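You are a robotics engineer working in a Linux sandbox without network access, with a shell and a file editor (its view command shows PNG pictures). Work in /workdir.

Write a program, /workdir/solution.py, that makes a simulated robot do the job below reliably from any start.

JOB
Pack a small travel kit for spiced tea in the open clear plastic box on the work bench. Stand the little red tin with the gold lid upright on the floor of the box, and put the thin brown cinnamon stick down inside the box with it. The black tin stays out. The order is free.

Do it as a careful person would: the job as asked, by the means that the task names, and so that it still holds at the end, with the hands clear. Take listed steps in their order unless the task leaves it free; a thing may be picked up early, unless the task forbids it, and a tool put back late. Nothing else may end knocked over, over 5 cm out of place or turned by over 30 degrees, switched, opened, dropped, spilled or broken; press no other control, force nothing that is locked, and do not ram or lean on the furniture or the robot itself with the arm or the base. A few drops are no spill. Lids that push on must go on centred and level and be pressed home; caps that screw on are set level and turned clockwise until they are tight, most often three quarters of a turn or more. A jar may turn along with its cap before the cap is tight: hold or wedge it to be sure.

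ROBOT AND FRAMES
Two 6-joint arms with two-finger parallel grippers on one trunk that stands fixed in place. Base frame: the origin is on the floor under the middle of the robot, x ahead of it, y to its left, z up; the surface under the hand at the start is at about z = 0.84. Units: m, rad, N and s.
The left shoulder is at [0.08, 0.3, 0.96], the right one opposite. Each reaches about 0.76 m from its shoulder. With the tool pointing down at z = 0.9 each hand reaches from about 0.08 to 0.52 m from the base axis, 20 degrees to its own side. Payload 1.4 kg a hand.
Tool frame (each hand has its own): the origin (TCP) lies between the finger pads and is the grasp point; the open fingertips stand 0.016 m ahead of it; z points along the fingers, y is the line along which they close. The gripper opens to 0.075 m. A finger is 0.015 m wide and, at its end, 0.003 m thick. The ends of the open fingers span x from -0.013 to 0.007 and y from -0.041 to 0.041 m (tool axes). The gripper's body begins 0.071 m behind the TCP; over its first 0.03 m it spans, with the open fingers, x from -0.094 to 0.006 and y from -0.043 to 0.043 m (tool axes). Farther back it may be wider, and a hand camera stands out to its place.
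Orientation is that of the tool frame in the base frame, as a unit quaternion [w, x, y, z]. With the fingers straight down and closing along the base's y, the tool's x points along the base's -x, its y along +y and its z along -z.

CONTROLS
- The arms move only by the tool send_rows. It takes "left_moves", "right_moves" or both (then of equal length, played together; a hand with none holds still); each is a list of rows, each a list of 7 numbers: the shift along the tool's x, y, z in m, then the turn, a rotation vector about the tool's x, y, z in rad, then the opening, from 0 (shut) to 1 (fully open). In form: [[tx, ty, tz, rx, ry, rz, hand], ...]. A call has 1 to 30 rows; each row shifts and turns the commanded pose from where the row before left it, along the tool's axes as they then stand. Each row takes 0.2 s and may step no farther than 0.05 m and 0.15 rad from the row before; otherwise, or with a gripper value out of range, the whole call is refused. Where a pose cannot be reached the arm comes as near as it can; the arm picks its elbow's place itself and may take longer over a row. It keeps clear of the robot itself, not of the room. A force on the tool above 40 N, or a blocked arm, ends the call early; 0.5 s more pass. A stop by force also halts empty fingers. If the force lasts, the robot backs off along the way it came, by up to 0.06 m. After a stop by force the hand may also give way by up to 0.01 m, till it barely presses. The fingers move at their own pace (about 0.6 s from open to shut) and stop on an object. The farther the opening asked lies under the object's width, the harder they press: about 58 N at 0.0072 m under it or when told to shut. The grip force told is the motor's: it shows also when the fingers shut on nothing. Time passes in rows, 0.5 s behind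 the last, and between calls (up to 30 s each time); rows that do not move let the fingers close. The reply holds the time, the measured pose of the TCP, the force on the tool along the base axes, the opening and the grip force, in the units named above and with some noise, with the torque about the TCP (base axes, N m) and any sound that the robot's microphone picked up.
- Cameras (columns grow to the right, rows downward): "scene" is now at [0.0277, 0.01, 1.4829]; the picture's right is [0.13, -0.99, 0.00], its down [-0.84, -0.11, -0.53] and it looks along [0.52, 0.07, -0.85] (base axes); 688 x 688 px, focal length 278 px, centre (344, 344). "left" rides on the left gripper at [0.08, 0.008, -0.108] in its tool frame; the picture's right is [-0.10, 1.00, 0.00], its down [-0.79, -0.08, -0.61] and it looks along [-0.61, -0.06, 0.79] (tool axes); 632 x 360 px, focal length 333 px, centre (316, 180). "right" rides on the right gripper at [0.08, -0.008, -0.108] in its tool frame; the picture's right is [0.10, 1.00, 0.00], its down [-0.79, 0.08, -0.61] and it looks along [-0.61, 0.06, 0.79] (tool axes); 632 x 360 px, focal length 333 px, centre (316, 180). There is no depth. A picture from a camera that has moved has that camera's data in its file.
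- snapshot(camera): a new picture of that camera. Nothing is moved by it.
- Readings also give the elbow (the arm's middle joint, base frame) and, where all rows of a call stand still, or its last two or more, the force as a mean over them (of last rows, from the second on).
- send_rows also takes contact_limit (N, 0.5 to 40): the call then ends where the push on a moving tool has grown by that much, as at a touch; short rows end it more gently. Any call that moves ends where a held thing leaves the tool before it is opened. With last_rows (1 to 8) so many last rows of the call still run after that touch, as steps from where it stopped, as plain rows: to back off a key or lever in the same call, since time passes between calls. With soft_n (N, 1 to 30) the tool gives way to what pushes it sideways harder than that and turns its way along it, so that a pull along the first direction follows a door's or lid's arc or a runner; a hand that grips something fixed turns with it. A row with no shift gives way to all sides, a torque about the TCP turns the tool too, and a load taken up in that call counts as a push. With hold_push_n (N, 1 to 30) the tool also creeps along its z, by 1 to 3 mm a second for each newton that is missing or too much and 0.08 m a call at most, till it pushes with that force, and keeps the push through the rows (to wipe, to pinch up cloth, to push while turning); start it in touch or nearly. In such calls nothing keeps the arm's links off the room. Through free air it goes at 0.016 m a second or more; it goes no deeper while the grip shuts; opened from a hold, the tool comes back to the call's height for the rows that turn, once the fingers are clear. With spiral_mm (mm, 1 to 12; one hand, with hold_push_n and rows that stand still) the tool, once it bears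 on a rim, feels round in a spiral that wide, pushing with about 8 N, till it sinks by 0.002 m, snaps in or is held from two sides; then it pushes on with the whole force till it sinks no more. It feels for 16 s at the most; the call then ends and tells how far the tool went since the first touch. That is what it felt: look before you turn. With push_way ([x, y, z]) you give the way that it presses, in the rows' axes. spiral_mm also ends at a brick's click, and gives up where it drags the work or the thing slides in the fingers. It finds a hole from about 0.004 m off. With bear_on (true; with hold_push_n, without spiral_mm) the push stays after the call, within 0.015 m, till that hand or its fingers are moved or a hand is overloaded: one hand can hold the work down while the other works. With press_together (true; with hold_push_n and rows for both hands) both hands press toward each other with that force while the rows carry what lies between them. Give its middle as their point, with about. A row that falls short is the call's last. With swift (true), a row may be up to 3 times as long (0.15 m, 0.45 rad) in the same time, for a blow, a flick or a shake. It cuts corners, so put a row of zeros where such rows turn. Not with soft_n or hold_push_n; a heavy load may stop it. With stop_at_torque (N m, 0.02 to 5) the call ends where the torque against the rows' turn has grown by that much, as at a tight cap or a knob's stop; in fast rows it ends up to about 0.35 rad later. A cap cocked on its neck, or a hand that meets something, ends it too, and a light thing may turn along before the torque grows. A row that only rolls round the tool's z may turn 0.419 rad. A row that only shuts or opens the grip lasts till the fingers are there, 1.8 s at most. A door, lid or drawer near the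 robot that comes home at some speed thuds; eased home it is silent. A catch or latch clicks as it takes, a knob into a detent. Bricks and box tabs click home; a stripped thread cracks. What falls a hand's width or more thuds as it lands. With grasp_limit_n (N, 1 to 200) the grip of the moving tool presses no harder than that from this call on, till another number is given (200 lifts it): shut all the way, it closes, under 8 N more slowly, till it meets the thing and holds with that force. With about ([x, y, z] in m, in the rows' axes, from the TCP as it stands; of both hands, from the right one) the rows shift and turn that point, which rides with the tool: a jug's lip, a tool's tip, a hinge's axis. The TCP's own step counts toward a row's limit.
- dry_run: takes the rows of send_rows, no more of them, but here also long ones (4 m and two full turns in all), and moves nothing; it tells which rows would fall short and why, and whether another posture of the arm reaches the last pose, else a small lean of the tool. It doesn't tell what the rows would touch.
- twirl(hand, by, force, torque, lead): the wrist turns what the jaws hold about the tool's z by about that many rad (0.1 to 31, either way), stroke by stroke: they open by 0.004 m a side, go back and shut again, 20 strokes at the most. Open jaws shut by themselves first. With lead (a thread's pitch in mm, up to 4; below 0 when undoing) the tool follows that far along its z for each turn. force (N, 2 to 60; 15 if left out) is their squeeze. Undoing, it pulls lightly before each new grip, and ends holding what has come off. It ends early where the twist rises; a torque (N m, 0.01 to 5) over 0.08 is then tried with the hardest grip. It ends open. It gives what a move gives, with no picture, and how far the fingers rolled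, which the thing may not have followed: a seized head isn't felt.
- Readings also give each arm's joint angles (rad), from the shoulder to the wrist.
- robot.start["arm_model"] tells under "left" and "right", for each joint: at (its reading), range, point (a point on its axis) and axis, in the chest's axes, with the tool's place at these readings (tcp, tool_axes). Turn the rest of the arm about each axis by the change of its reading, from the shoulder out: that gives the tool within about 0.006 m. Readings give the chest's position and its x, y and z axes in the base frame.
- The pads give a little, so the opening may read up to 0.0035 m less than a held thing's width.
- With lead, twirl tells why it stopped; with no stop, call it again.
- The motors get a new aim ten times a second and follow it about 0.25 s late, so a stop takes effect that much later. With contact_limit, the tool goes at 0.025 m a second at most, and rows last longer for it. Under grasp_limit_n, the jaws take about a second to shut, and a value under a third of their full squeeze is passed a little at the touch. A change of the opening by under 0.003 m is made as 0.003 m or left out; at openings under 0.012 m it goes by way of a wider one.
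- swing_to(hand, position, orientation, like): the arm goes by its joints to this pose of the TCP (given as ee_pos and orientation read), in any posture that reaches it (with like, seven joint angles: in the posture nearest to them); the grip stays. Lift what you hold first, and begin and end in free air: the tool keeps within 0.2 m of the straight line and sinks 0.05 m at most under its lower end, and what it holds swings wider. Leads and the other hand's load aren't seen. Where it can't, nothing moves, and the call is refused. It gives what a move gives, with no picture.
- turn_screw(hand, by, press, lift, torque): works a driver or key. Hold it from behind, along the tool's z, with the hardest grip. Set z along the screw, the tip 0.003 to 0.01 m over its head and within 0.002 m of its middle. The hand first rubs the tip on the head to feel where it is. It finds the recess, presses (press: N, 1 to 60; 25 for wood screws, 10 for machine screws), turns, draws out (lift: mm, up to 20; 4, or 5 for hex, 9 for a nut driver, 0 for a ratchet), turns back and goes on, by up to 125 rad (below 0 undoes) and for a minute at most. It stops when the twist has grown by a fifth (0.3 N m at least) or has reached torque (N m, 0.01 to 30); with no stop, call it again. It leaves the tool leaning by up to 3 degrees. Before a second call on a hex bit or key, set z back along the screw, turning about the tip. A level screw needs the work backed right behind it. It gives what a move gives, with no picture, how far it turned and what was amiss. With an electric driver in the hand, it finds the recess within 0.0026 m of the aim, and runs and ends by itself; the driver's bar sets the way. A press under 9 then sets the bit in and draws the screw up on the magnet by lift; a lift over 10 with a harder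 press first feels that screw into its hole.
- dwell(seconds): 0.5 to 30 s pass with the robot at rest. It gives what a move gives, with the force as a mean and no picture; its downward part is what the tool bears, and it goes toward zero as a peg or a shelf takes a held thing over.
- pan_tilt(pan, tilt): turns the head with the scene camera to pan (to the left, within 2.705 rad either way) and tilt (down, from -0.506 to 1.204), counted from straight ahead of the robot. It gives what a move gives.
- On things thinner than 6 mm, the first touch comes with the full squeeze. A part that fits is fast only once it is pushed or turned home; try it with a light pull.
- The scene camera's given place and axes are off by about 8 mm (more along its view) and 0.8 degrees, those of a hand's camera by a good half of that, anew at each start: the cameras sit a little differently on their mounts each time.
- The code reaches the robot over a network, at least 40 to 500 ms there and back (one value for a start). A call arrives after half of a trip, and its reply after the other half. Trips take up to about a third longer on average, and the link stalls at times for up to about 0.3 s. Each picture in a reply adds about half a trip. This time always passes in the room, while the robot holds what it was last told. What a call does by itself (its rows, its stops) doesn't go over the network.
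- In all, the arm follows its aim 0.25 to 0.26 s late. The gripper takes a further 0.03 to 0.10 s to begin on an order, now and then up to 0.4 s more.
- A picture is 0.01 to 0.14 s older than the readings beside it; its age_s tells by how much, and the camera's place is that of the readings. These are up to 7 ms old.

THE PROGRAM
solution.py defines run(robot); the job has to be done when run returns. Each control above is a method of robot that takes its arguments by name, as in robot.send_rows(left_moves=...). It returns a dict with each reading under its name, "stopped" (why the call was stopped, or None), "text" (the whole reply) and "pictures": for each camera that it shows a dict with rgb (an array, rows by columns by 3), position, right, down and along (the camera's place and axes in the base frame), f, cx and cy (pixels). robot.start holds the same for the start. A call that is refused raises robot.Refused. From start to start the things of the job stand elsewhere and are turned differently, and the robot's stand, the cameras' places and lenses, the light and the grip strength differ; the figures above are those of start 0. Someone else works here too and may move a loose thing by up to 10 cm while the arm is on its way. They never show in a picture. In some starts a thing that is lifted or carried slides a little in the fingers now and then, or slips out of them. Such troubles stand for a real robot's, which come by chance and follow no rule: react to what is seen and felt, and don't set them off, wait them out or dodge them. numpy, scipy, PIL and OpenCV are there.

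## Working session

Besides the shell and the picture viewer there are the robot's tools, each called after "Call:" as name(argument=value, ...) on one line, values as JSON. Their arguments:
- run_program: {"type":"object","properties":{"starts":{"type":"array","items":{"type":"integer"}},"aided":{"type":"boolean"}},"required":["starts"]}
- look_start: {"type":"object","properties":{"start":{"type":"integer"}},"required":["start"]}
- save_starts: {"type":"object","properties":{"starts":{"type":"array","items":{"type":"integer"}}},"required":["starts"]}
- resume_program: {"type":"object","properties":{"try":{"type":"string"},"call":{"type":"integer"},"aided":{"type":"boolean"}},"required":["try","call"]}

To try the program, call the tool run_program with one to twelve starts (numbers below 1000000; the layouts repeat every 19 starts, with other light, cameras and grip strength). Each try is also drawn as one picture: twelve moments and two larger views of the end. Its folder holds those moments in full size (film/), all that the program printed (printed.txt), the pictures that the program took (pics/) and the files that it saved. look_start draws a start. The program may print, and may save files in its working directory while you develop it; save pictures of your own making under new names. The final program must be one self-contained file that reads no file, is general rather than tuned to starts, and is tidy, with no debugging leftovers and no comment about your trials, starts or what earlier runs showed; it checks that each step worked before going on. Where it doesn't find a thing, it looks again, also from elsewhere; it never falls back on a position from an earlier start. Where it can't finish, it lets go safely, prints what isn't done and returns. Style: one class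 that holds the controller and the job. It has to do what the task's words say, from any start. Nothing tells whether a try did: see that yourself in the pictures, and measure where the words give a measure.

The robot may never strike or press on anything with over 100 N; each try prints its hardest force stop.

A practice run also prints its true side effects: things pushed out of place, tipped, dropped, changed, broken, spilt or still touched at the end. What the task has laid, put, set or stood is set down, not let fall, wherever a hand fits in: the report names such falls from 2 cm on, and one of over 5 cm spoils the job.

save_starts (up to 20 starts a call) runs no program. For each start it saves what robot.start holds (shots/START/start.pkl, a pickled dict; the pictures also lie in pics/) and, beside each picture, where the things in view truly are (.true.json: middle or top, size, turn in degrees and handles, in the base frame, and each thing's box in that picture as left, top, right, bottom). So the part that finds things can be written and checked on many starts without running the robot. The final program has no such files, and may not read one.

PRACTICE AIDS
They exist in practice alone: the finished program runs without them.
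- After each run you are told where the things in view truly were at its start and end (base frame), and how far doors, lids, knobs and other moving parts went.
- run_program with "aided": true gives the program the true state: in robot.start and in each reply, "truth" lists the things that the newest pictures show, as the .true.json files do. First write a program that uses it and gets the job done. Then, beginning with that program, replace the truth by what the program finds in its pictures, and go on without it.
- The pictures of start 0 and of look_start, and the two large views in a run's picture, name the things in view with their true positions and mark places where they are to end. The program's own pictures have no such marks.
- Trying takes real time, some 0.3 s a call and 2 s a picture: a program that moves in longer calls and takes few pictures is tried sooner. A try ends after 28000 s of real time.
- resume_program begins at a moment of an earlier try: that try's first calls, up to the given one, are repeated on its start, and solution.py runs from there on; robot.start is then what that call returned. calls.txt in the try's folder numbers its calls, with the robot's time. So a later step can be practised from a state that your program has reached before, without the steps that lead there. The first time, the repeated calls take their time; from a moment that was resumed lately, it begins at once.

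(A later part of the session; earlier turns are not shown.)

View /workdir/v/a.png

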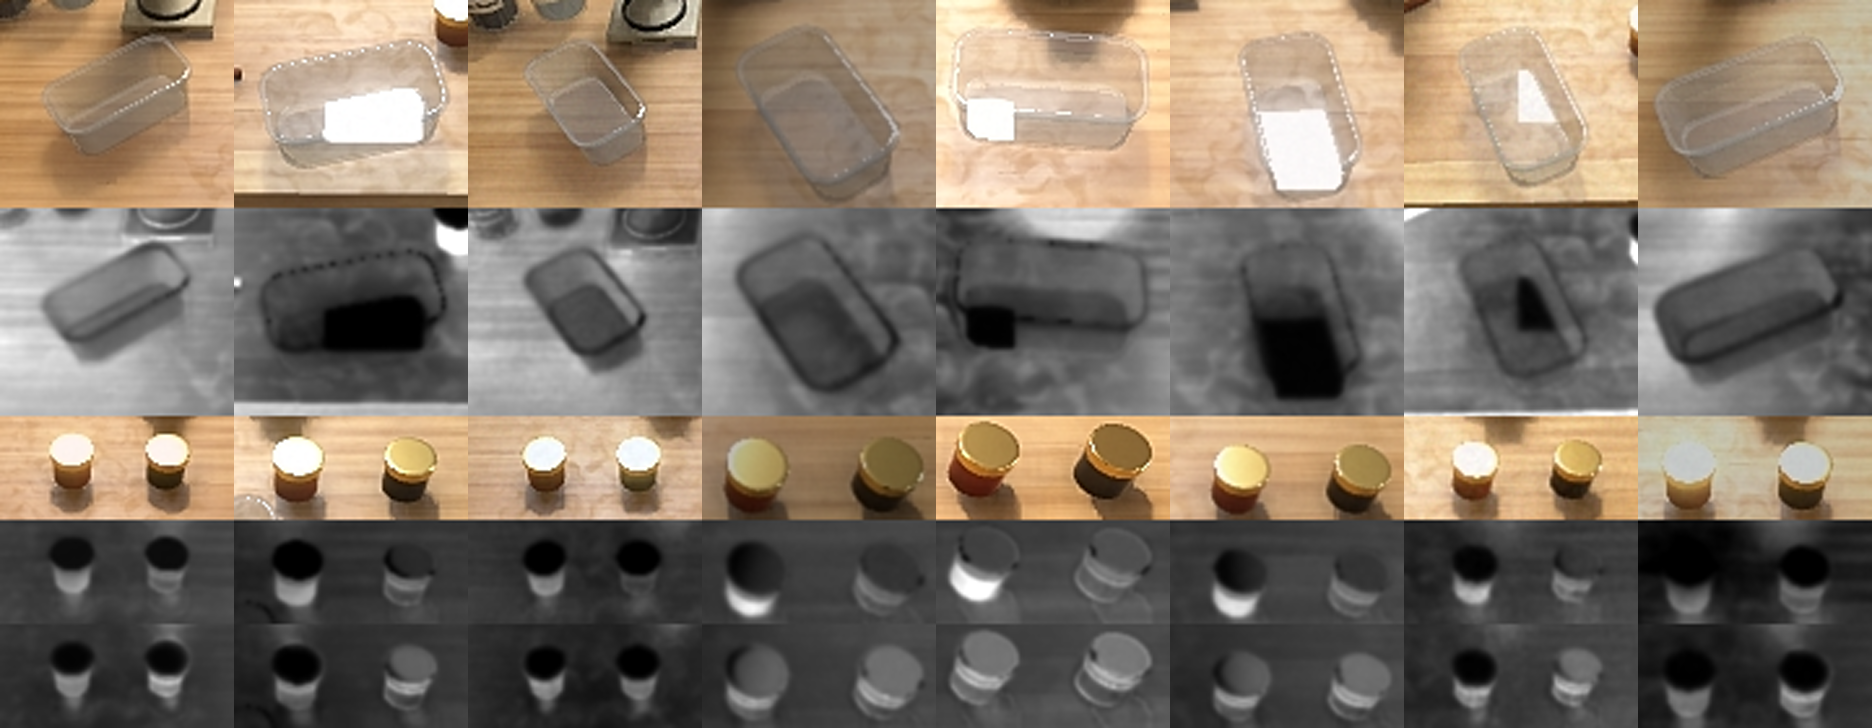

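```bash
cd /workdir && ls && cat aid.py
```

```text
__pycache__
aid.py
fit0.py
kin.py
lv.py
mo.py
mont.py
pics
runs
see.py
shots
solution.py
start0
summ.py
t1.py
t2.py
t3.py
t4.py
t5.py
t6.py
t7.py
v
vis.py
import itertools, pickle
_f=[]
def print(*a):
    if not _f: _f.append(open('log.txt','w'))
    _f[0].write(' '.join(map(str,a))+'\n'); _f[0].flush()
import numpy as np
from scipy.spatial.transform import Rotation

BENCH = 0.84
RIM, FLOOR = 0.061, 0.004
TIN_H, TIN_R, LID_R, LID_H = 0.045, 0.0225, 0.0255, 0.011
STICK_L, STICK_R = 0.07, 0.0055
OPEN = 0.075
UP = np.array([0., 0., 1.])
HANDS = ("left", "right")

def turn(v): return Rotation.from_rotvec(v).as_matrix()
def spin(axis, angle): return turn(np.multiply.outer(angle, np.eye(3)[axis]))
def rotvec(R): return Rotation.from_matrix(R).as_rotvec()
def tool(yaw, tilt, side=0.0): return spin(2, yaw) @ spin(0, side) @ spin(1, np.pi - tilt)
def grid(*axes): return np.array(list(itertools.product(*axes)), float).T
def rad(*d): return np.radians(d)

def hand_points(width):
    h = np.array([0, .01, .02, .028, .036, .045, .053, .06, .08])
    front = np.interp(h, [0, .01, .034, .045, .055, .06], [-.004, -.013, -.038, -.053, -.073, -.094])
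    thick = np.interp(h, [0, .027, .035, .08], [.002, .007, .010, .030])
    fingers = [(.007 + k * (f - .007), s * (width / 2 + t), .016 - z)
               for z, f, t in zip(h, front, thick) for k in (0, .5, 1) for s in (-1, 1)]
    body = [(x, y, -.075) for x in (-.094, -.045, .006) for y in (-.055, 0, .055)]
    camera = [(x, y, z) for x, z in ((.075, -.09), (.1, -.11), (.04, -.1)) for y in (-.02, .02)]
    return np.array(fingers), np.array(body + camera)

def load_points(kind):
    if kind == "tin":
        a = np.arange(16) * np.pi / 8
        return np.vstack([np.c_[r * np.cos(a), r * np.sin(a), z + 0 * a] for r, z in ((TIN_R, 0), (LID_R, TIN_H))])
    return np.array([(x, y, 0) for x in np.linspace(-STICK_L / 2, STICK_L / 2, 7) for y in (-STICK_R, STICK_R)])

def box_gap(box, P, inside):
    L = (P - box["at"]) @ spin(2, box["yaw"])
    grow = 0.007 * np.clip(L[..., 2] / RIM, 0, 1)
    e = np.abs(L[..., :2]) - [0.0565, 0.0205]
    d = np.linalg.norm(np.maximum(e, 0), axis=-1) + np.minimum(e.max(-1), 0) - 0.012 - grow
    return corner_gap(-d if inside else d - 0.006, L[..., 2] - RIM)

def tin_gap(tin, P):
    L = P - tin["at"]
    return corner_gap(np.hypot(L[..., 0], L[..., 1]) - LID_R, L[..., 2] - TIN_H)

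def corner_gap(a, b): return np.hypot(np.maximum(a, 0), np.maximum(b, 0)) + np.minimum(np.maximum(a, b), 0)

class Packer:
    def __init__(self, robot):
        self.robot, self.reading = robot, robot.start
        self.chain, self.aim, self.opening = {}, {}, {h: 1.0 for h in HANDS}
        self.things = {}; self.log = []
        chest, axes = np.array(robot.start["chest position"]), np.array(robot.start["chest axes"]).T
        for hand in HANDS:
            m, k = robot.start["arm_model"][hand], [0, 1, 3, 4, 5, 6]
            self.chain[hand] = dict(at=np.array(m["at"])[k], range=np.array(m["range"])[k],
                point=np.array(m["point"])[k] @ axes.T + chest, axis=np.array(m["axis"])[k] @ axes.T,
                tcp=axes @ m["tcp"] + chest, R=Rotation.from_matrix(axes @ np.array(m["tool_axes"]).T).as_matrix())
            self.aim[hand] = self.pose(hand)

    def pose(self, hand):
        return np.array(self.reading[hand + "_ee_pos"]), Rotation.from_quat(np.roll(self.reading[hand + "_orientation"], -1)).as_matrix()

    def forward(self, hand, q):
        c = self.chain[hand]; p, R = c["tcp"], c["R"]
        for i in range(5, -1, -1):
            r = turn(c["axis"][i] * (q[i] - c["at"][i])); p, R = r @ (p - c["point"][i]) + c["point"][i], r @ R
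        return p, R

    def inverse(self, hand, p, R):
        c = self.chain[hand]; sign = np.sign(c["axis"][0][2])
        w = p + R @ [-0.044, 0, -0.1663] - [*c["point"][0][:2], c["point"][1][2]]
        az = np.arctan2(w[..., 1], w[..., 0])
        M = spin(2, -az) @ R
        pitch = np.arctan2(-M[..., 2, 2], M[..., 0, 2])
        M = spin(1, -pitch) @ M
        yaw, roll = np.arcsin(np.clip(M[..., 1, 2], -1, 1)), np.arctan2(-M[..., 2, 1], -M[..., 2, 0])
        r, h = np.hypot(w[..., 0], w[..., 1]) - 0.02 - 0.074 * np.cos(pitch), w[..., 2] + 0.074 * np.sin(pitch)
        upper, fore = 0.264, np.hypot(0.245, 0.06)
        cos = (r * r + h * h - upper ** 2 - fore ** 2) / (2 * upper * fore)
        bend = np.arccos(np.clip(cos, -1, 1))
        shoulder = np.arctan2(r, h) - np.arctan2(fore * np.sin(bend), upper + fore * np.cos(bend))
        elbow = bend + np.arctan2(0.06, 0.245)
        q = np.stack([sign * az, shoulder, elbow, pitch - shoulder - elbow + np.pi / 2, np.pi / 2 - sign * yaw, -sign * roll], -1)
        room = np.minimum(q - c["range"][:, 0], c["range"][:, 1] - q).min(-1)
        return q, np.minimum(room, 2 * (0.97 - cos))

    def send(self, hand, poses, **options):
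        p0, R0 = self.aim[hand]; rows = []
        for p, R in poses:
            w = rotvec(R0.T @ R)
            n = int(max(np.linalg.norm(p - p0) / 0.03, np.linalg.norm(w) / 0.12)) + 1
            rows += [[*((R0 @ turn(w * i / n)).T @ (p - p0) / n).tolist(), *(w / n).tolist(), self.opening[hand]] for i in range(n)]
            p0, R0 = p, R
        for i in range(0, len(rows), 30):
            self.reading = self.robot.send_rows(**{hand + "_moves": rows[i:i + 30]}, **options)
            if self.reading["stopped"]:
                print("STOP", self.reading["stopped"], self.pose(hand)[0], 'aim', p0)
                self.aim[hand] = self.pose(hand); return False
        self.aim[hand] = p0, R0
        return True

    def move(self, hand, p, R, weight=(1,1,1), tolerance=0.0012):
        self.send(hand, [(p, R)] * 3)
        e=[]
        for _ in range(6):
            miss = (p - self.pose(hand)[0]) * weight; e.append(np.round(-miss*1e3,1).tolist())
            if np.linalg.norm(miss) < tolerance: break
            self.send(hand, [(self.aim[hand][0] + np.clip(0.7 * miss, -0.004, 0.004), R)] * 2)
        print('  settle',e)

    def travel(self, hand, p, R):
        q0, q1 = self.inverse(hand, *self.aim[hand])[0], self.inverse(hand, p, R)[0]
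        n = int(np.abs((q1 - q0) * [2, 2, 2, 1, 1, 1]).max() / 0.12) + 2
        poses = [self.forward(hand, q0 + (q1 - q0) * (1 - np.cos(np.pi * i / n)) / 2) for i in range(1, n)]
        return self.send(hand, poses + [(p, R)])

    def grip(self, hand, width, **options):
        self.opening[hand] = float(np.clip(width / OPEN, 0, 1))
        self.send(hand, [self.aim[hand]], **options)

    def leaned(self, hand, p, R):
        out = p - self.chain[hand]["point"][0]
        axis = np.cross(out, UP); axis /= np.linalg.norm(axis)
        Rs = turn(np.outer(rad(*range(0, 50, 2)), axis)) @ R
        room = self.inverse(hand, p, Rs)[1]
        return p, Rs[np.argmax(np.minimum(room, 0.06))]

    def park(self, hand):
        p, R = self.pose(hand)
        if p[2] < BENCH + 0.13: self.send(hand, [self.leaned(hand, np.r_[p[:2], BENCH + 0.14], R)])
        base = self.chain[hand]["point"][0]; az = np.sign(base[1]) * 1.0
        self.travel(hand, np.r_[base[:2] + 0.25 * np.array([np.cos(az), np.sin(az)]), BENCH + 0.17], tool(az, 0.35))

    # planning
    def pad(self, kind, tilt):
        rise = 0.0135 if kind == "tin" else 0.002
        return np.array([0.0015 - rise * np.sin(0.4), 0, 0.016 - rise * np.cos(0.4)])

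    def clearance(self, p, R, width, inside, others, things):
        fingers, body = [np.einsum("nij,kj->nki", R, x) + p[:, None] for x in hand_points(width)]
        gap = np.minimum(box_gap(things["box"], fingers, inside).min(1), box_gap(things["box"], body, False).min(1))
        gap = np.minimum(gap, body[..., 2].min(1) - BENCH)
        for name in others:
            gap = np.minimum(gap, tin_gap(things[name], np.concatenate([fingers, body], 1)).min(1))
        return gap

    def plan_pick(self, kind, hand, tilt, things):
        t = things[kind]
        if kind == "tin":
            yaw, side, skew = grid(rad(*range(-180, 180, 10)), [0], [0]); centre = t["at"] + UP * (TIN_H - LID_H / 2); width = 0.07
        else:
            yaw, side, skew = grid(t["yaw"] + rad(0, 180), rad(0, -6, 6, -12, 12), rad(0, -12, 12, -24, 24)); centre = t["at"]; width = 0.04
        R = tool(yaw + skew, tilt, side); p = centre - R @ self.pad(kind, tilt)
        others = [n for n in ("tin", "black") if n != kind and n in things]
        gap = np.min([self.clearance(p - d * R[:, :, 2], R, width, False, others, things) for d in (0, 0.03, 0.06)], 0)
        room = np.min([self.inverse(hand, p - d * R[:, :, 2], R)[1] for d in (0, 0.04)], 0)
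        radial = centre - self.chain[hand]["point"][0]
        score = 100 * np.minimum(gap - 0.02, 0) + 4 * np.minimum(room - 0.2, 0) - 10 * (room < 0.02) - 10 * (gap < 0) - 4 * np.abs(side) - 1.5 * np.abs(skew) + 0.1 * np.cos(yaw - np.arctan2(radial[1], radial[0]))
        i = score.argmax()
        return dict(score=score[i], p=p[i], R=R[i], gap=gap[i], room=room[i], yaw=yaw[i] + skew[i], side=side[i], skew=skew[i], width=width)

    def plan_place(self, kind, hand, held, things, end=None):
        box = things["box"]
        if kind == "tin":
            a, b, yaw, side = grid(end * np.array([0.03, 0.033, 0.036]), [0], rad(*range(-180, 180, 10)), [0]); z = FLOOR; width = 0.055
        else:
            far = -np.sign(((things["tin"]["at"] - box["at"]) @ spin(2, box["yaw"]))[0])
            a, b, yaw, side = grid(far * np.arange(0.024, 0.04, 0.002), [-0.005, 0, 0.005], np.add.outer(rad(0, 180), rad(*range(-36, 37, 9))).ravel(), rad(0, -7, 7)); z = FLOOR + STICK_R; width = 0.016
        at = box["at"] + np.c_[a, b, z + 0 * a] @ spin(2, box["yaw"]).T
        O = spin(2, box["yaw"] + yaw) @ spin(0, side)
        R = O @ held["R"].T; p = at - R @ held["at"]
        load = np.einsum("nij,kj->nki", O, load_points(kind)) + at[:, None]
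        others = [n for n in ("tin", "black") if n != kind and n in things]
        gap = np.minimum(self.clearance(p, R, width, True, others, things), box_gap(box, load, True).min(1) + 0.001)
        if kind == "stick": gap = np.minimum(gap, tin_gap(things["tin"], load).min(1) - 0.001)
        room = self.inverse(hand, p, R)[1]; high = self.inverse(hand, p + UP * 0.06, R)[1]
        score = 250 * np.minimum(gap - 0.008, 0) + 4 * np.minimum(room - 0.2, 0) + 2 * np.minimum(high - 0.05, 0) - 10 * (room < 0.02) - 2 * np.abs(side)
        if kind == "tin": score += 200 * (np.abs(a) - 0.036)
        i = score.argmax()
        return dict(score=score[i], p=p[i], R=R[i], at=at[i], gap=gap[i], room=room[i], high=high[i], a=a[i], b=b[i], yaw=yaw[i], side=side[i])

    def held(self, kind, tilt):
        R = tool(0, tilt).T
        return dict(R=R, at=self.pad(kind, tilt) - (R @ UP * (TIN_H - LID_H / 2) if kind == "tin" else 0))

    def plan(self, kind, things, end=None):
        plans = []
        for hand, tilt in itertools.product(HANDS, rad(12, 17, 22, 27, 32, 37, 42)):
            pick = self.plan_pick(kind, hand, tilt, things)
            place = self.plan_place(kind, hand, self.held(kind, tilt), things, end)
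            plans.append(dict(hand=hand, tilt=tilt, pick=pick, place=place, end=end, score=pick["score"] + place["score"] - 1.5 * abs(tilt - 0.38)))
        return max(plans, key=lambda x: x["score"])

    def plan_tin(self, things):
        plans = [self.plan("tin", things, end) for end in (-1, 1)]
        for x in plans:
            x["next"] = self.plan("stick", {**things, "tin": dict(at=x["place"]["at"])})
        return max(plans, key=lambda x: x["score"] + x["next"]["score"])

def describe(x):
    a,b=x['pick'],x['place']; d=lambda v:int(round(np.degrees(v)))
    return f"{x['hand'][0]} tilt {d(x['tilt'])} sc {x['score']:.1f} | pick gap {a['gap']*1e3:.0f} room {a['room']:.2f} yaw {d(a['yaw'])} sd {d(a['side'])} sk {d(a['skew'])} | place gap {b['gap']*1e3:.1f} room {b['room']:.2f} {b['high']:.2f} a {b['a']*1e3:.0f} b {b['b']*1e3:.0f} yaw {d(b['yaw'])} sd {d(b['side'])}"

def from_truth(truth,things):
    for t in truth if isinstance(truth,list) else truth['things']:
        k={'rooibos tea caddy':'tin','black tea caddy':'black','food box':'box','cinnamon stick':'stick'}.get(t['name'])
        if k and 'centre' in t:
            c=np.array(t['centre'])
            if k!='stick': c[2]=t['foot_top_z'][0]
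            things[k]=dict(at=c,yaw=np.radians(t['yaw']+(90 if k=='stick' else 0)),tilt=t.get('tilt'))
    return things
```

```bash
cd /workdir && cat solution.py && cat see.py && cat t6.py && cat lv.py mo.py
```

```text
import sys
sys.path.insert(0,'/workdir')
from aid import *
np.set_printoptions(precision=4,suppress=True)
class A(Packer):
    def snap(self,cam,tag):
        r=self.robot.snapshot(camera=cam); old=dict(self.things); from_truth(r['truth'],self.things)
        for k in old:
            d=self.things[k]['at']-old[k]['at']
            if np.linalg.norm(d)>0.004 and (k not in tag or 'far' in tag[-4:] or 'box' not in tag): print('   >>',tag,k,'moved',d,self.things[k]['tilt'])
        print('   @',tag,self.reading['time_s'],self.reading.get(cam+'_gripper_width'))
        self.log.append(dict(tag=tag,cam=cam,pic=r['pictures'][cam],truth=from_truth(r['truth'],{}),reading={k:v for k,v in self.reading.items() if k not in('pictures','truth')}))
    def show(self,t,h):
        r=self.reading; print(t,r['time_s'],self.pose(h)[0],'lag',np.round((self.pose(h)[0]-self.aim[h][0])*1e3,1),r[h+'_force'],r[h+'_gripper_width'],r[h+'_finger_force'])
    def lower(self,h,p,R,depth):
        z=[self.pose(h)[0][2]]; f=[]
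        for i in range(1,int(depth/0.003)+1):
            self.send(h,[(self.aim[h][0]-UP*0.003,R)]); z.append(self.pose(h)[0][2]); f.append(self.reading[h+'_force'][2])
            if len(z)>3 and z[-4]-z[-1]<0.0025: break
        print('  lower',np.round((np.array(z)-p[2])*1e3,1),f); self.show('  low',h)
    def do(self,kind,x):
        h=x['hand']; k=x['pick']; print(kind,describe(x)); p,R=k['p'],k['R']
        self.opening[h]=1.0
        self.travel(h,*self.leaned(h,p-0.11*R[:,2],R)); self.send(h,[self.aim[h]]*2); self.snap(h,kind+'_far')
        t0=self.things[kind]['at']; k=self.plan_pick(kind,h,x['tilt'],self.things); p,R=k['p'],k['R']
        self.move(h,*self.leaned(h,p-0.05*R[:,2],R),(1,1,.1),0.003); self.snap(h,kind+'_near')
        k=self.plan_pick(kind,h,x['tilt'],self.things); p,R=k['p'],k['R']
        self.grip(h,k['width'])
        if kind=='tin': self.move(h,p,R)
        else:
            self.move(h,p+UP*0.008,R,(1,1,.1))
            self.lower(h,p,R,0.04)
            self.send(h,[self.aim[h]]); self.show('still',h)
        self.snap(h,kind+'_down')
        self.grip(h,0,grasp_limit_n=20); self.show('grip',h)
        self.send(h,[self.aim[h]]); self.show('grip',h)
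        self.send(h,[self.leaned(h,p-0.1*R[:,2],R)]); self.show('lift',h); self.snap(h,kind+'_lifted')
        held=self.held(kind,x['tilt'])
        k=self.plan_place(kind,h,held,self.things,x['end']); p,R=k['p'],k['R']
        look=self.things['box']['at']+UP*0.03-R[:,2]*0.11
        self.travel(h,*self.leaned(h,look,R)); self.send(h,[self.aim[h]]*2); self.snap(h,kind+'_boxfar')
        k=self.plan_place(kind,h,held,self.things,x['end']); p,R=k['p'],k['R']
        self.move(h,*self.leaned(h,p+UP*0.08,R),(1,1,.1),0.002); self.snap(h,kind+'_boxnear')
        self.move(h,p+UP*0.012,R,(1,1,.1))
        self.lower(h,p,R,0.045)
        self.send(h,[(self.aim[h][0]+UP*0.005,R)]); self.show('ease',h)
        self.grip(h,self.reading[h+'_gripper_width']+0.008); self.show('open',h)
        self.send(h,[self.leaned(h,p+UP*0.075,R)]); self.show('up',h)
        self.travel(h,*self.leaned(h,look,R)); self.grip(h,OPEN); self.snap(h,kind+'_after')
        self.park(h); self.snap('scene',kind+'_scene')
    def go(self):
        for h in HANDS: self.park(h)
        self.robot.pan_tilt(pan=0,tilt=0.95); self.snap('scene','scene')
        self.do('tin',self.plan_tin(self.things))
        self.do('stick',self.plan('stick',self.things))
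def run(robot):
    a=A(robot)
    try: a.go()
    finally: pickle.dump(dict(start=robot.start,log=a.log),open('log.pkl','wb'))
import cv2, numpy as np
from aid import turn, spin, rotvec, grid, rad, BENCH, RIM, TIN_H, TIN_R, LID_R, LID_H, STICK_L, STICK_R, UP
from scipy.spatial.transform import Rotation

# Colour contrasts, as weights on log R, G, B.
DARK, RED, YELLOW, WARM = np.array([-1, -1, -1]) / 3, np.array([1, -1, 0]), np.array([0, 1, -1]), np.array([1, 0, -1])

def edge(points, contrast):
    """Samples of an outline walked with the thing's inside on the left hand as seen: place, direction, contrast."""
    points = np.asarray(points, float)
    along = np.diff(points, axis=0)
    return np.c_[points[:-1] + along / 2, along / np.linalg.norm(along, axis=1)[:, None], np.tile(contrast, (len(along), 1))]

def arc(radius, z, a0, a1, n):
    a = np.radians(np.linspace(a0, a1, n + 1))
    return np.c_[radius * np.cos(a), radius * np.sin(a), z + 0 * a]

def line(a, b, n): return np.linspace(a, b, n + 1)

def tin_outline(body):
    skirt = TIN_H - LID_H
    parts = [edge(arc(TIN_R, 0, 100, 260, 12), body), edge(arc(LID_R, skirt, 110, 250, 10), [0, 4, 0]),
             edge(arc(LID_R, TIN_H, 110, 250, 8), -4 * WARM), edge(arc(LID_R, TIN_H, -90, 90, 14), -18 * RED)]
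    for s in (1, -1):
        parts += [edge(line([-0.002, s * TIN_R, 0.018], [-0.002, s * TIN_R, 0], 5)[::s], body),
                  edge(line([-0.003, s * LID_R, TIN_H], [-0.003, s * LID_R, skirt], 3)[::s], 5 * WARM)]
    return np.vstack(parts)

def stick_outline():
    r, half, brown = 0.0052, STICK_L / 2, 5 * RED + DARK
    cap = arc(r, 0, -60, 60, 4)
    return np.vstack([edge(line([half, r, 0], [-half, r, 0], 10), brown), edge(line([-half, -r, 0], [half, -r, 0], 10), brown),
        edge(np.c_[[half] * 5, cap[:, 1], cap[:, 0]], brown), edge(np.c_[[-half] * 5, -cap[:, 1], -cap[:, 0]], brown)])

def rim_outline(a=0.078, b=0.042, r=0.019, z=RIM - 0.0015):
    a, b = a - r, b - r
    half = np.vstack([line([a + r, -b, z], [a + r, b, z], 8)[:-1], arc(r, z, 0, 90, 5)[:-1] + [a, b, 0],
                      line([a, b + r, z], [-a, b + r, z], 16)[:-1], arc(r, z, 90, 180, 5)[:-1] + [-a, b, 0]])
    return edge(np.vstack([half, half * [-1, -1, 1], half[:1]]), -20 * WARM)

OUTLINE = dict(tin=tin_outline(3 * RED + DARK), black=tin_outline(2.5 * DARK), stick=stick_outline(), box=rim_outline())

def make_view(picture, pivot=None):
    colour = np.log(cv2.GaussianBlur(picture["rgb"].astype(np.float32), (0, 0), 0.8) + 8)
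    return dict(colour=colour, eye=np.array(picture["position"]), axes=np.array([picture[k] for k in ("right", "down", "along")]),
                f=picture["f"], centre=np.array([picture["cx"], picture["cy"]]) - 0.5, pivot=picture["position"] if pivot is None else pivot)

def project(view, P):
    X = (P - view["eye"]) @ view["axes"].T
    scale = view["f"] / np.maximum(X[..., 2:], 0.02)
    return X[..., :2] * scale + view["centre"], scale

def sample(image, uv):
    flat = np.float32(uv).reshape(-1, 2); n = len(flat)
    flat = np.pad(flat, ((0, -n % 1024), (0, 0))).reshape(-1, 1024, 2)
    out = cv2.remap(image, flat, None, cv2.INTER_LINEAR, borderValue=(np.nan,) * 3)
    return out.reshape(-1, *image.shape[2:])[:n].reshape(*uv.shape[:-1], *image.shape[2:])

def placed(view, points, x):
    """x = (thing's place, its yaw, the hand's turn error)"""
    P = points @ np.swapaxes(spin(2, x[..., 3]), -1, -2) + x[..., None, :3]
    return (P - view["pivot"]) @ turn(x[..., 4:]) + view["pivot"]

def contrast(view, kind, outline, x, offsets, width):
    uv, scale = project(view, placed(view, outline[:, :3], x))
    along = project(view, placed(view, outline[:, :3] + 1e-3 * outline[:, 3:6], x))[0] - uv
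    normal = along[..., ::-1] * [-1, 1] / np.linalg.norm(along, axis=-1, keepdims=True)
    def tap(px):
        at = uv[..., None, :] + normal[..., None, :] * (scale * offsets + px)[..., None]
        return np.einsum("...koc,kc->...ko", sample(view["colour"], at), np.float32(outline[:, 6:]))
    if kind == "box":
        side = np.maximum(scale * (0.003 + width), 2.2)
        value = tap(0) - np.maximum(tap(side), tap(-side))
    else:
        side = np.maximum(scale * width, 1.2)
        value = tap(-side) - tap(side)
    if "hidden" in view: value[~(sample(view["hidden"], uv) < 0.5)] = np.nan
    return value, uv, normal, scale

def support(view, kind, outline, x, offsets, width):
    value = np.clip(contrast(view, kind, outline, x, np.array(offsets), width)[0].max(-1), -0.3, 1)
    seen = np.isfinite(value)
    return np.nansum(value, -1) / np.maximum(seen.sum(-1), 0.4 * len(outline))

def facing(view, kind, x):
    away = np.arctan2(*(x[..., :2] - view["eye"][:2]).T[::-1])
    x = x.copy()
    if kind in ("tin", "black"): x[..., 3] = away
    elif kind == "stick": x[..., 3] += np.pi * (np.cos(x[..., 3] - away) < 0)
    return x

def fit(view, kind, outline, x, prior, sigma, reaches):
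    for reach in reaches:
        offsets = np.linspace(-reach, reach, 25)
        value, uv, normal, scale = contrast(view, kind, outline, x, offsets, max(0.0012, reach / 5))
        value = np.nan_to_num(value, nan=-1)
        best = (np.sqrt(np.maximum(value, 0)) * (1 - 0.4 * (offsets / reach) ** 2)).argmax(1)
        weight = np.clip(value[np.arange(len(best)), best], 0, 1)
        target = uv + normal * scale * offsets[best, None]
        noise = np.maximum(reach / 4, 0.5 / scale[:, 0]) * scale[:, 0]
        for _ in range(4):
            tries = x + np.vstack([np.zeros(7), 1e-5 * np.eye(7)])
            miss = ((project(view, placed(view, outline[:, :3], tries))[0] - target) * normal).sum(-1) / noise
            J, w = (miss[1:] - miss[0]) / 1e-5, weight / (1 + miss[0] ** 2)
            H = (J * w) @ J.T + np.diag(sigma ** -2.)
            x = x - np.linalg.solve(H, (J * w) @ miss[0] + (x - prior) * sigma ** -2.)
    return x, float(support(view, kind, outline, x, [0.], 0.0015)), np.sqrt(np.diag(np.linalg.inv(H)))

def search(view, kind, outline, tries, keep):
    tries = facing(view, kind, tries)
    for part, n in ((outline[1::len(outline) // 12], max(len(tries) // 30, 2000)), (outline, 400)):
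        score = np.concatenate([support(view, kind, part, x, [0.] if kind != "box" else [-0.0015, 0.0015], 0.003) for x in np.array_split(tries, len(tries) // 3000 + 1)])
        tries = tries[np.argsort(-score)[:n]]
    found = []
    for x in tries:
        if len(found) < keep[0] and all(np.linalg.norm(x[:2] - y[:2]) > keep[1] for y in found): found.append(x)
    return found

def mesh(*axes): return np.stack(np.meshgrid(*axes), -1).reshape(-1, len(axes))

def scan(view, kind):
    yaws = rad(*range(0, 180, dict(box=6, stick=12).get(kind, 180)))
    z = BENCH + STICK_R * (kind == "stick")
    tries = mesh(np.arange(0.3, 0.74, 0.005), np.arange(-0.62, 0.62, 0.005), z, yaws, 0, 0, 0)
    out = []
    for x in search(view, kind, OUTLINE[kind], tries, (6, 0.03)):
        out.append(fit(view, kind, OUTLINE[kind], x, x, np.array([.02, .02, .002, 1e-3 if len(yaws) == 1 else 0.3, 1e-3, 1e-3, 1e-3]), (0.006, 0.004, 0.004)))
    return sorted(out, key=lambda r: -r[1])

def show(im, view, outline, x, s=1, col=(0, 255, 0)):
    uv = project(view, placed(view, outline[:, :3], x))[0]
    for u in uv: cv2.circle(im, tuple(np.int32(((u + .5) * s - .5) * 16)), 16, col, -1, cv2.LINE_AA, 4)
from see import *
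import pickle,glob,time,sys
np.set_printoptions(precision=1,suppress=True)
for f in sorted(glob.glob('runs/00[67]*/log.pkl')):
    L=pickle.load(open(f,'rb'))['log']
    for e in L:
        if e['tag'] not in sys.argv[1:]: continue
        v=make_view(e['pic']); s=f[5:16]; t=time.time()
        for k in ('tin','black','stick','box'):
            r=scan(v,k); T=e['truth'].get(k)
            d=(r[0][0][:2]-T['at'][:2])*1e3 if T else r[0][0][:2]
            dy=(np.degrees(r[0][0][3]-T['yaw'])+90)%180-90 if T and k in('stick','box') else 0
            s+=f" | {k} {d[0]:.0f} {d[1]:.0f} {dy:.0f}° {r[0][1]:.2f}/{r[1][1]:.2f}"
        print(s,round(time.time()-t,1))
import sys,pickle,cv2,numpy as np
# lv.py run cols scale [tags]
L=pickle.load(open(sys.argv[1]+'/log.pkl','rb'))['log']; cols=int(sys.argv[2]); sc=float(sys.argv[3]); ims=[]
for i,e in enumerate(L):
    if sys.argv[4:] and not any(t in e['tag'] or t==str(i) for t in sys.argv[4:]): continue
    im=e['pic']['rgb'][:,:,::-1]
    if e['cam']=='scene': im=cv2.resize(im[230:470,133:555],(632,360),interpolation=cv2.INTER_CUBIC)
    im=cv2.resize(im,None,fx=sc,fy=sc,interpolation=cv2.INTER_AREA)
    cv2.putText(im,f"{i} {e['tag']}",(3,im.shape[0]-6),0,0.5,(255,255,0),1); ims.append(im)
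while len(ims)%cols: ims.append(np.zeros_like(ims[0]))
cv2.imwrite('v/a.png',np.vstack([np.hstack(ims[i:i+cols]) for i in range(0,len(ims),cols)]))
import sys,cv2,numpy as np,glob,os
# mo.py out cols scale files...
out,cols,sc=sys.argv[1],int(sys.argv[2]),float(sys.argv[3])
ims=[]
for f in sys.argv[4:]:
    im=cv2.imread(f)
    if im.shape[0]>400 and 'scene' in f and im.shape[1]==688: im=im[140:500,28:660]
    im=cv2.resize(im,None,fx=sc,fy=sc,interpolation=cv2.INTER_AREA if sc<1 else cv2.INTER_CUBIC)
    cv2.putText(im,'/'.join(f.replace('pics/','').split('/')[-2:]),(3,14),0,0.5,(255,255,0),1);ims.append(im)
H=max(i.shape[0] for i in ims);W=max(i.shape[1] for i in ims)
ims=[cv2.copyMakeBorder(i,0,H-i.shape[0],0,W-i.shape[1],0) for i in ims]
while len(ims)%cols: ims.append(np.zeros_like(ims[0]))
cv2.imwrite(out,np.vstack([np.hstack(ims[i:i+cols]) for i in range(0,len(ims),cols)]))
```

```bash
cd /workdir && python lv.py runs/007_start9 3 0.75 && cp v/a.png v/b.png && python lv.py runs/007_start1 3 0.75 && ls runs runs/007_start1
```

```text
runs:
002_start0
003_start0
004_start2
005_start2
006_start2
007_start0
007_start1
007_start13
007_start16
007_start17
007_start5
007_start7
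007_start9

runs/007_start1:
calls.txt
film
film.png
log.pkl
log.txt
pics
printed.txt
solution.py
```

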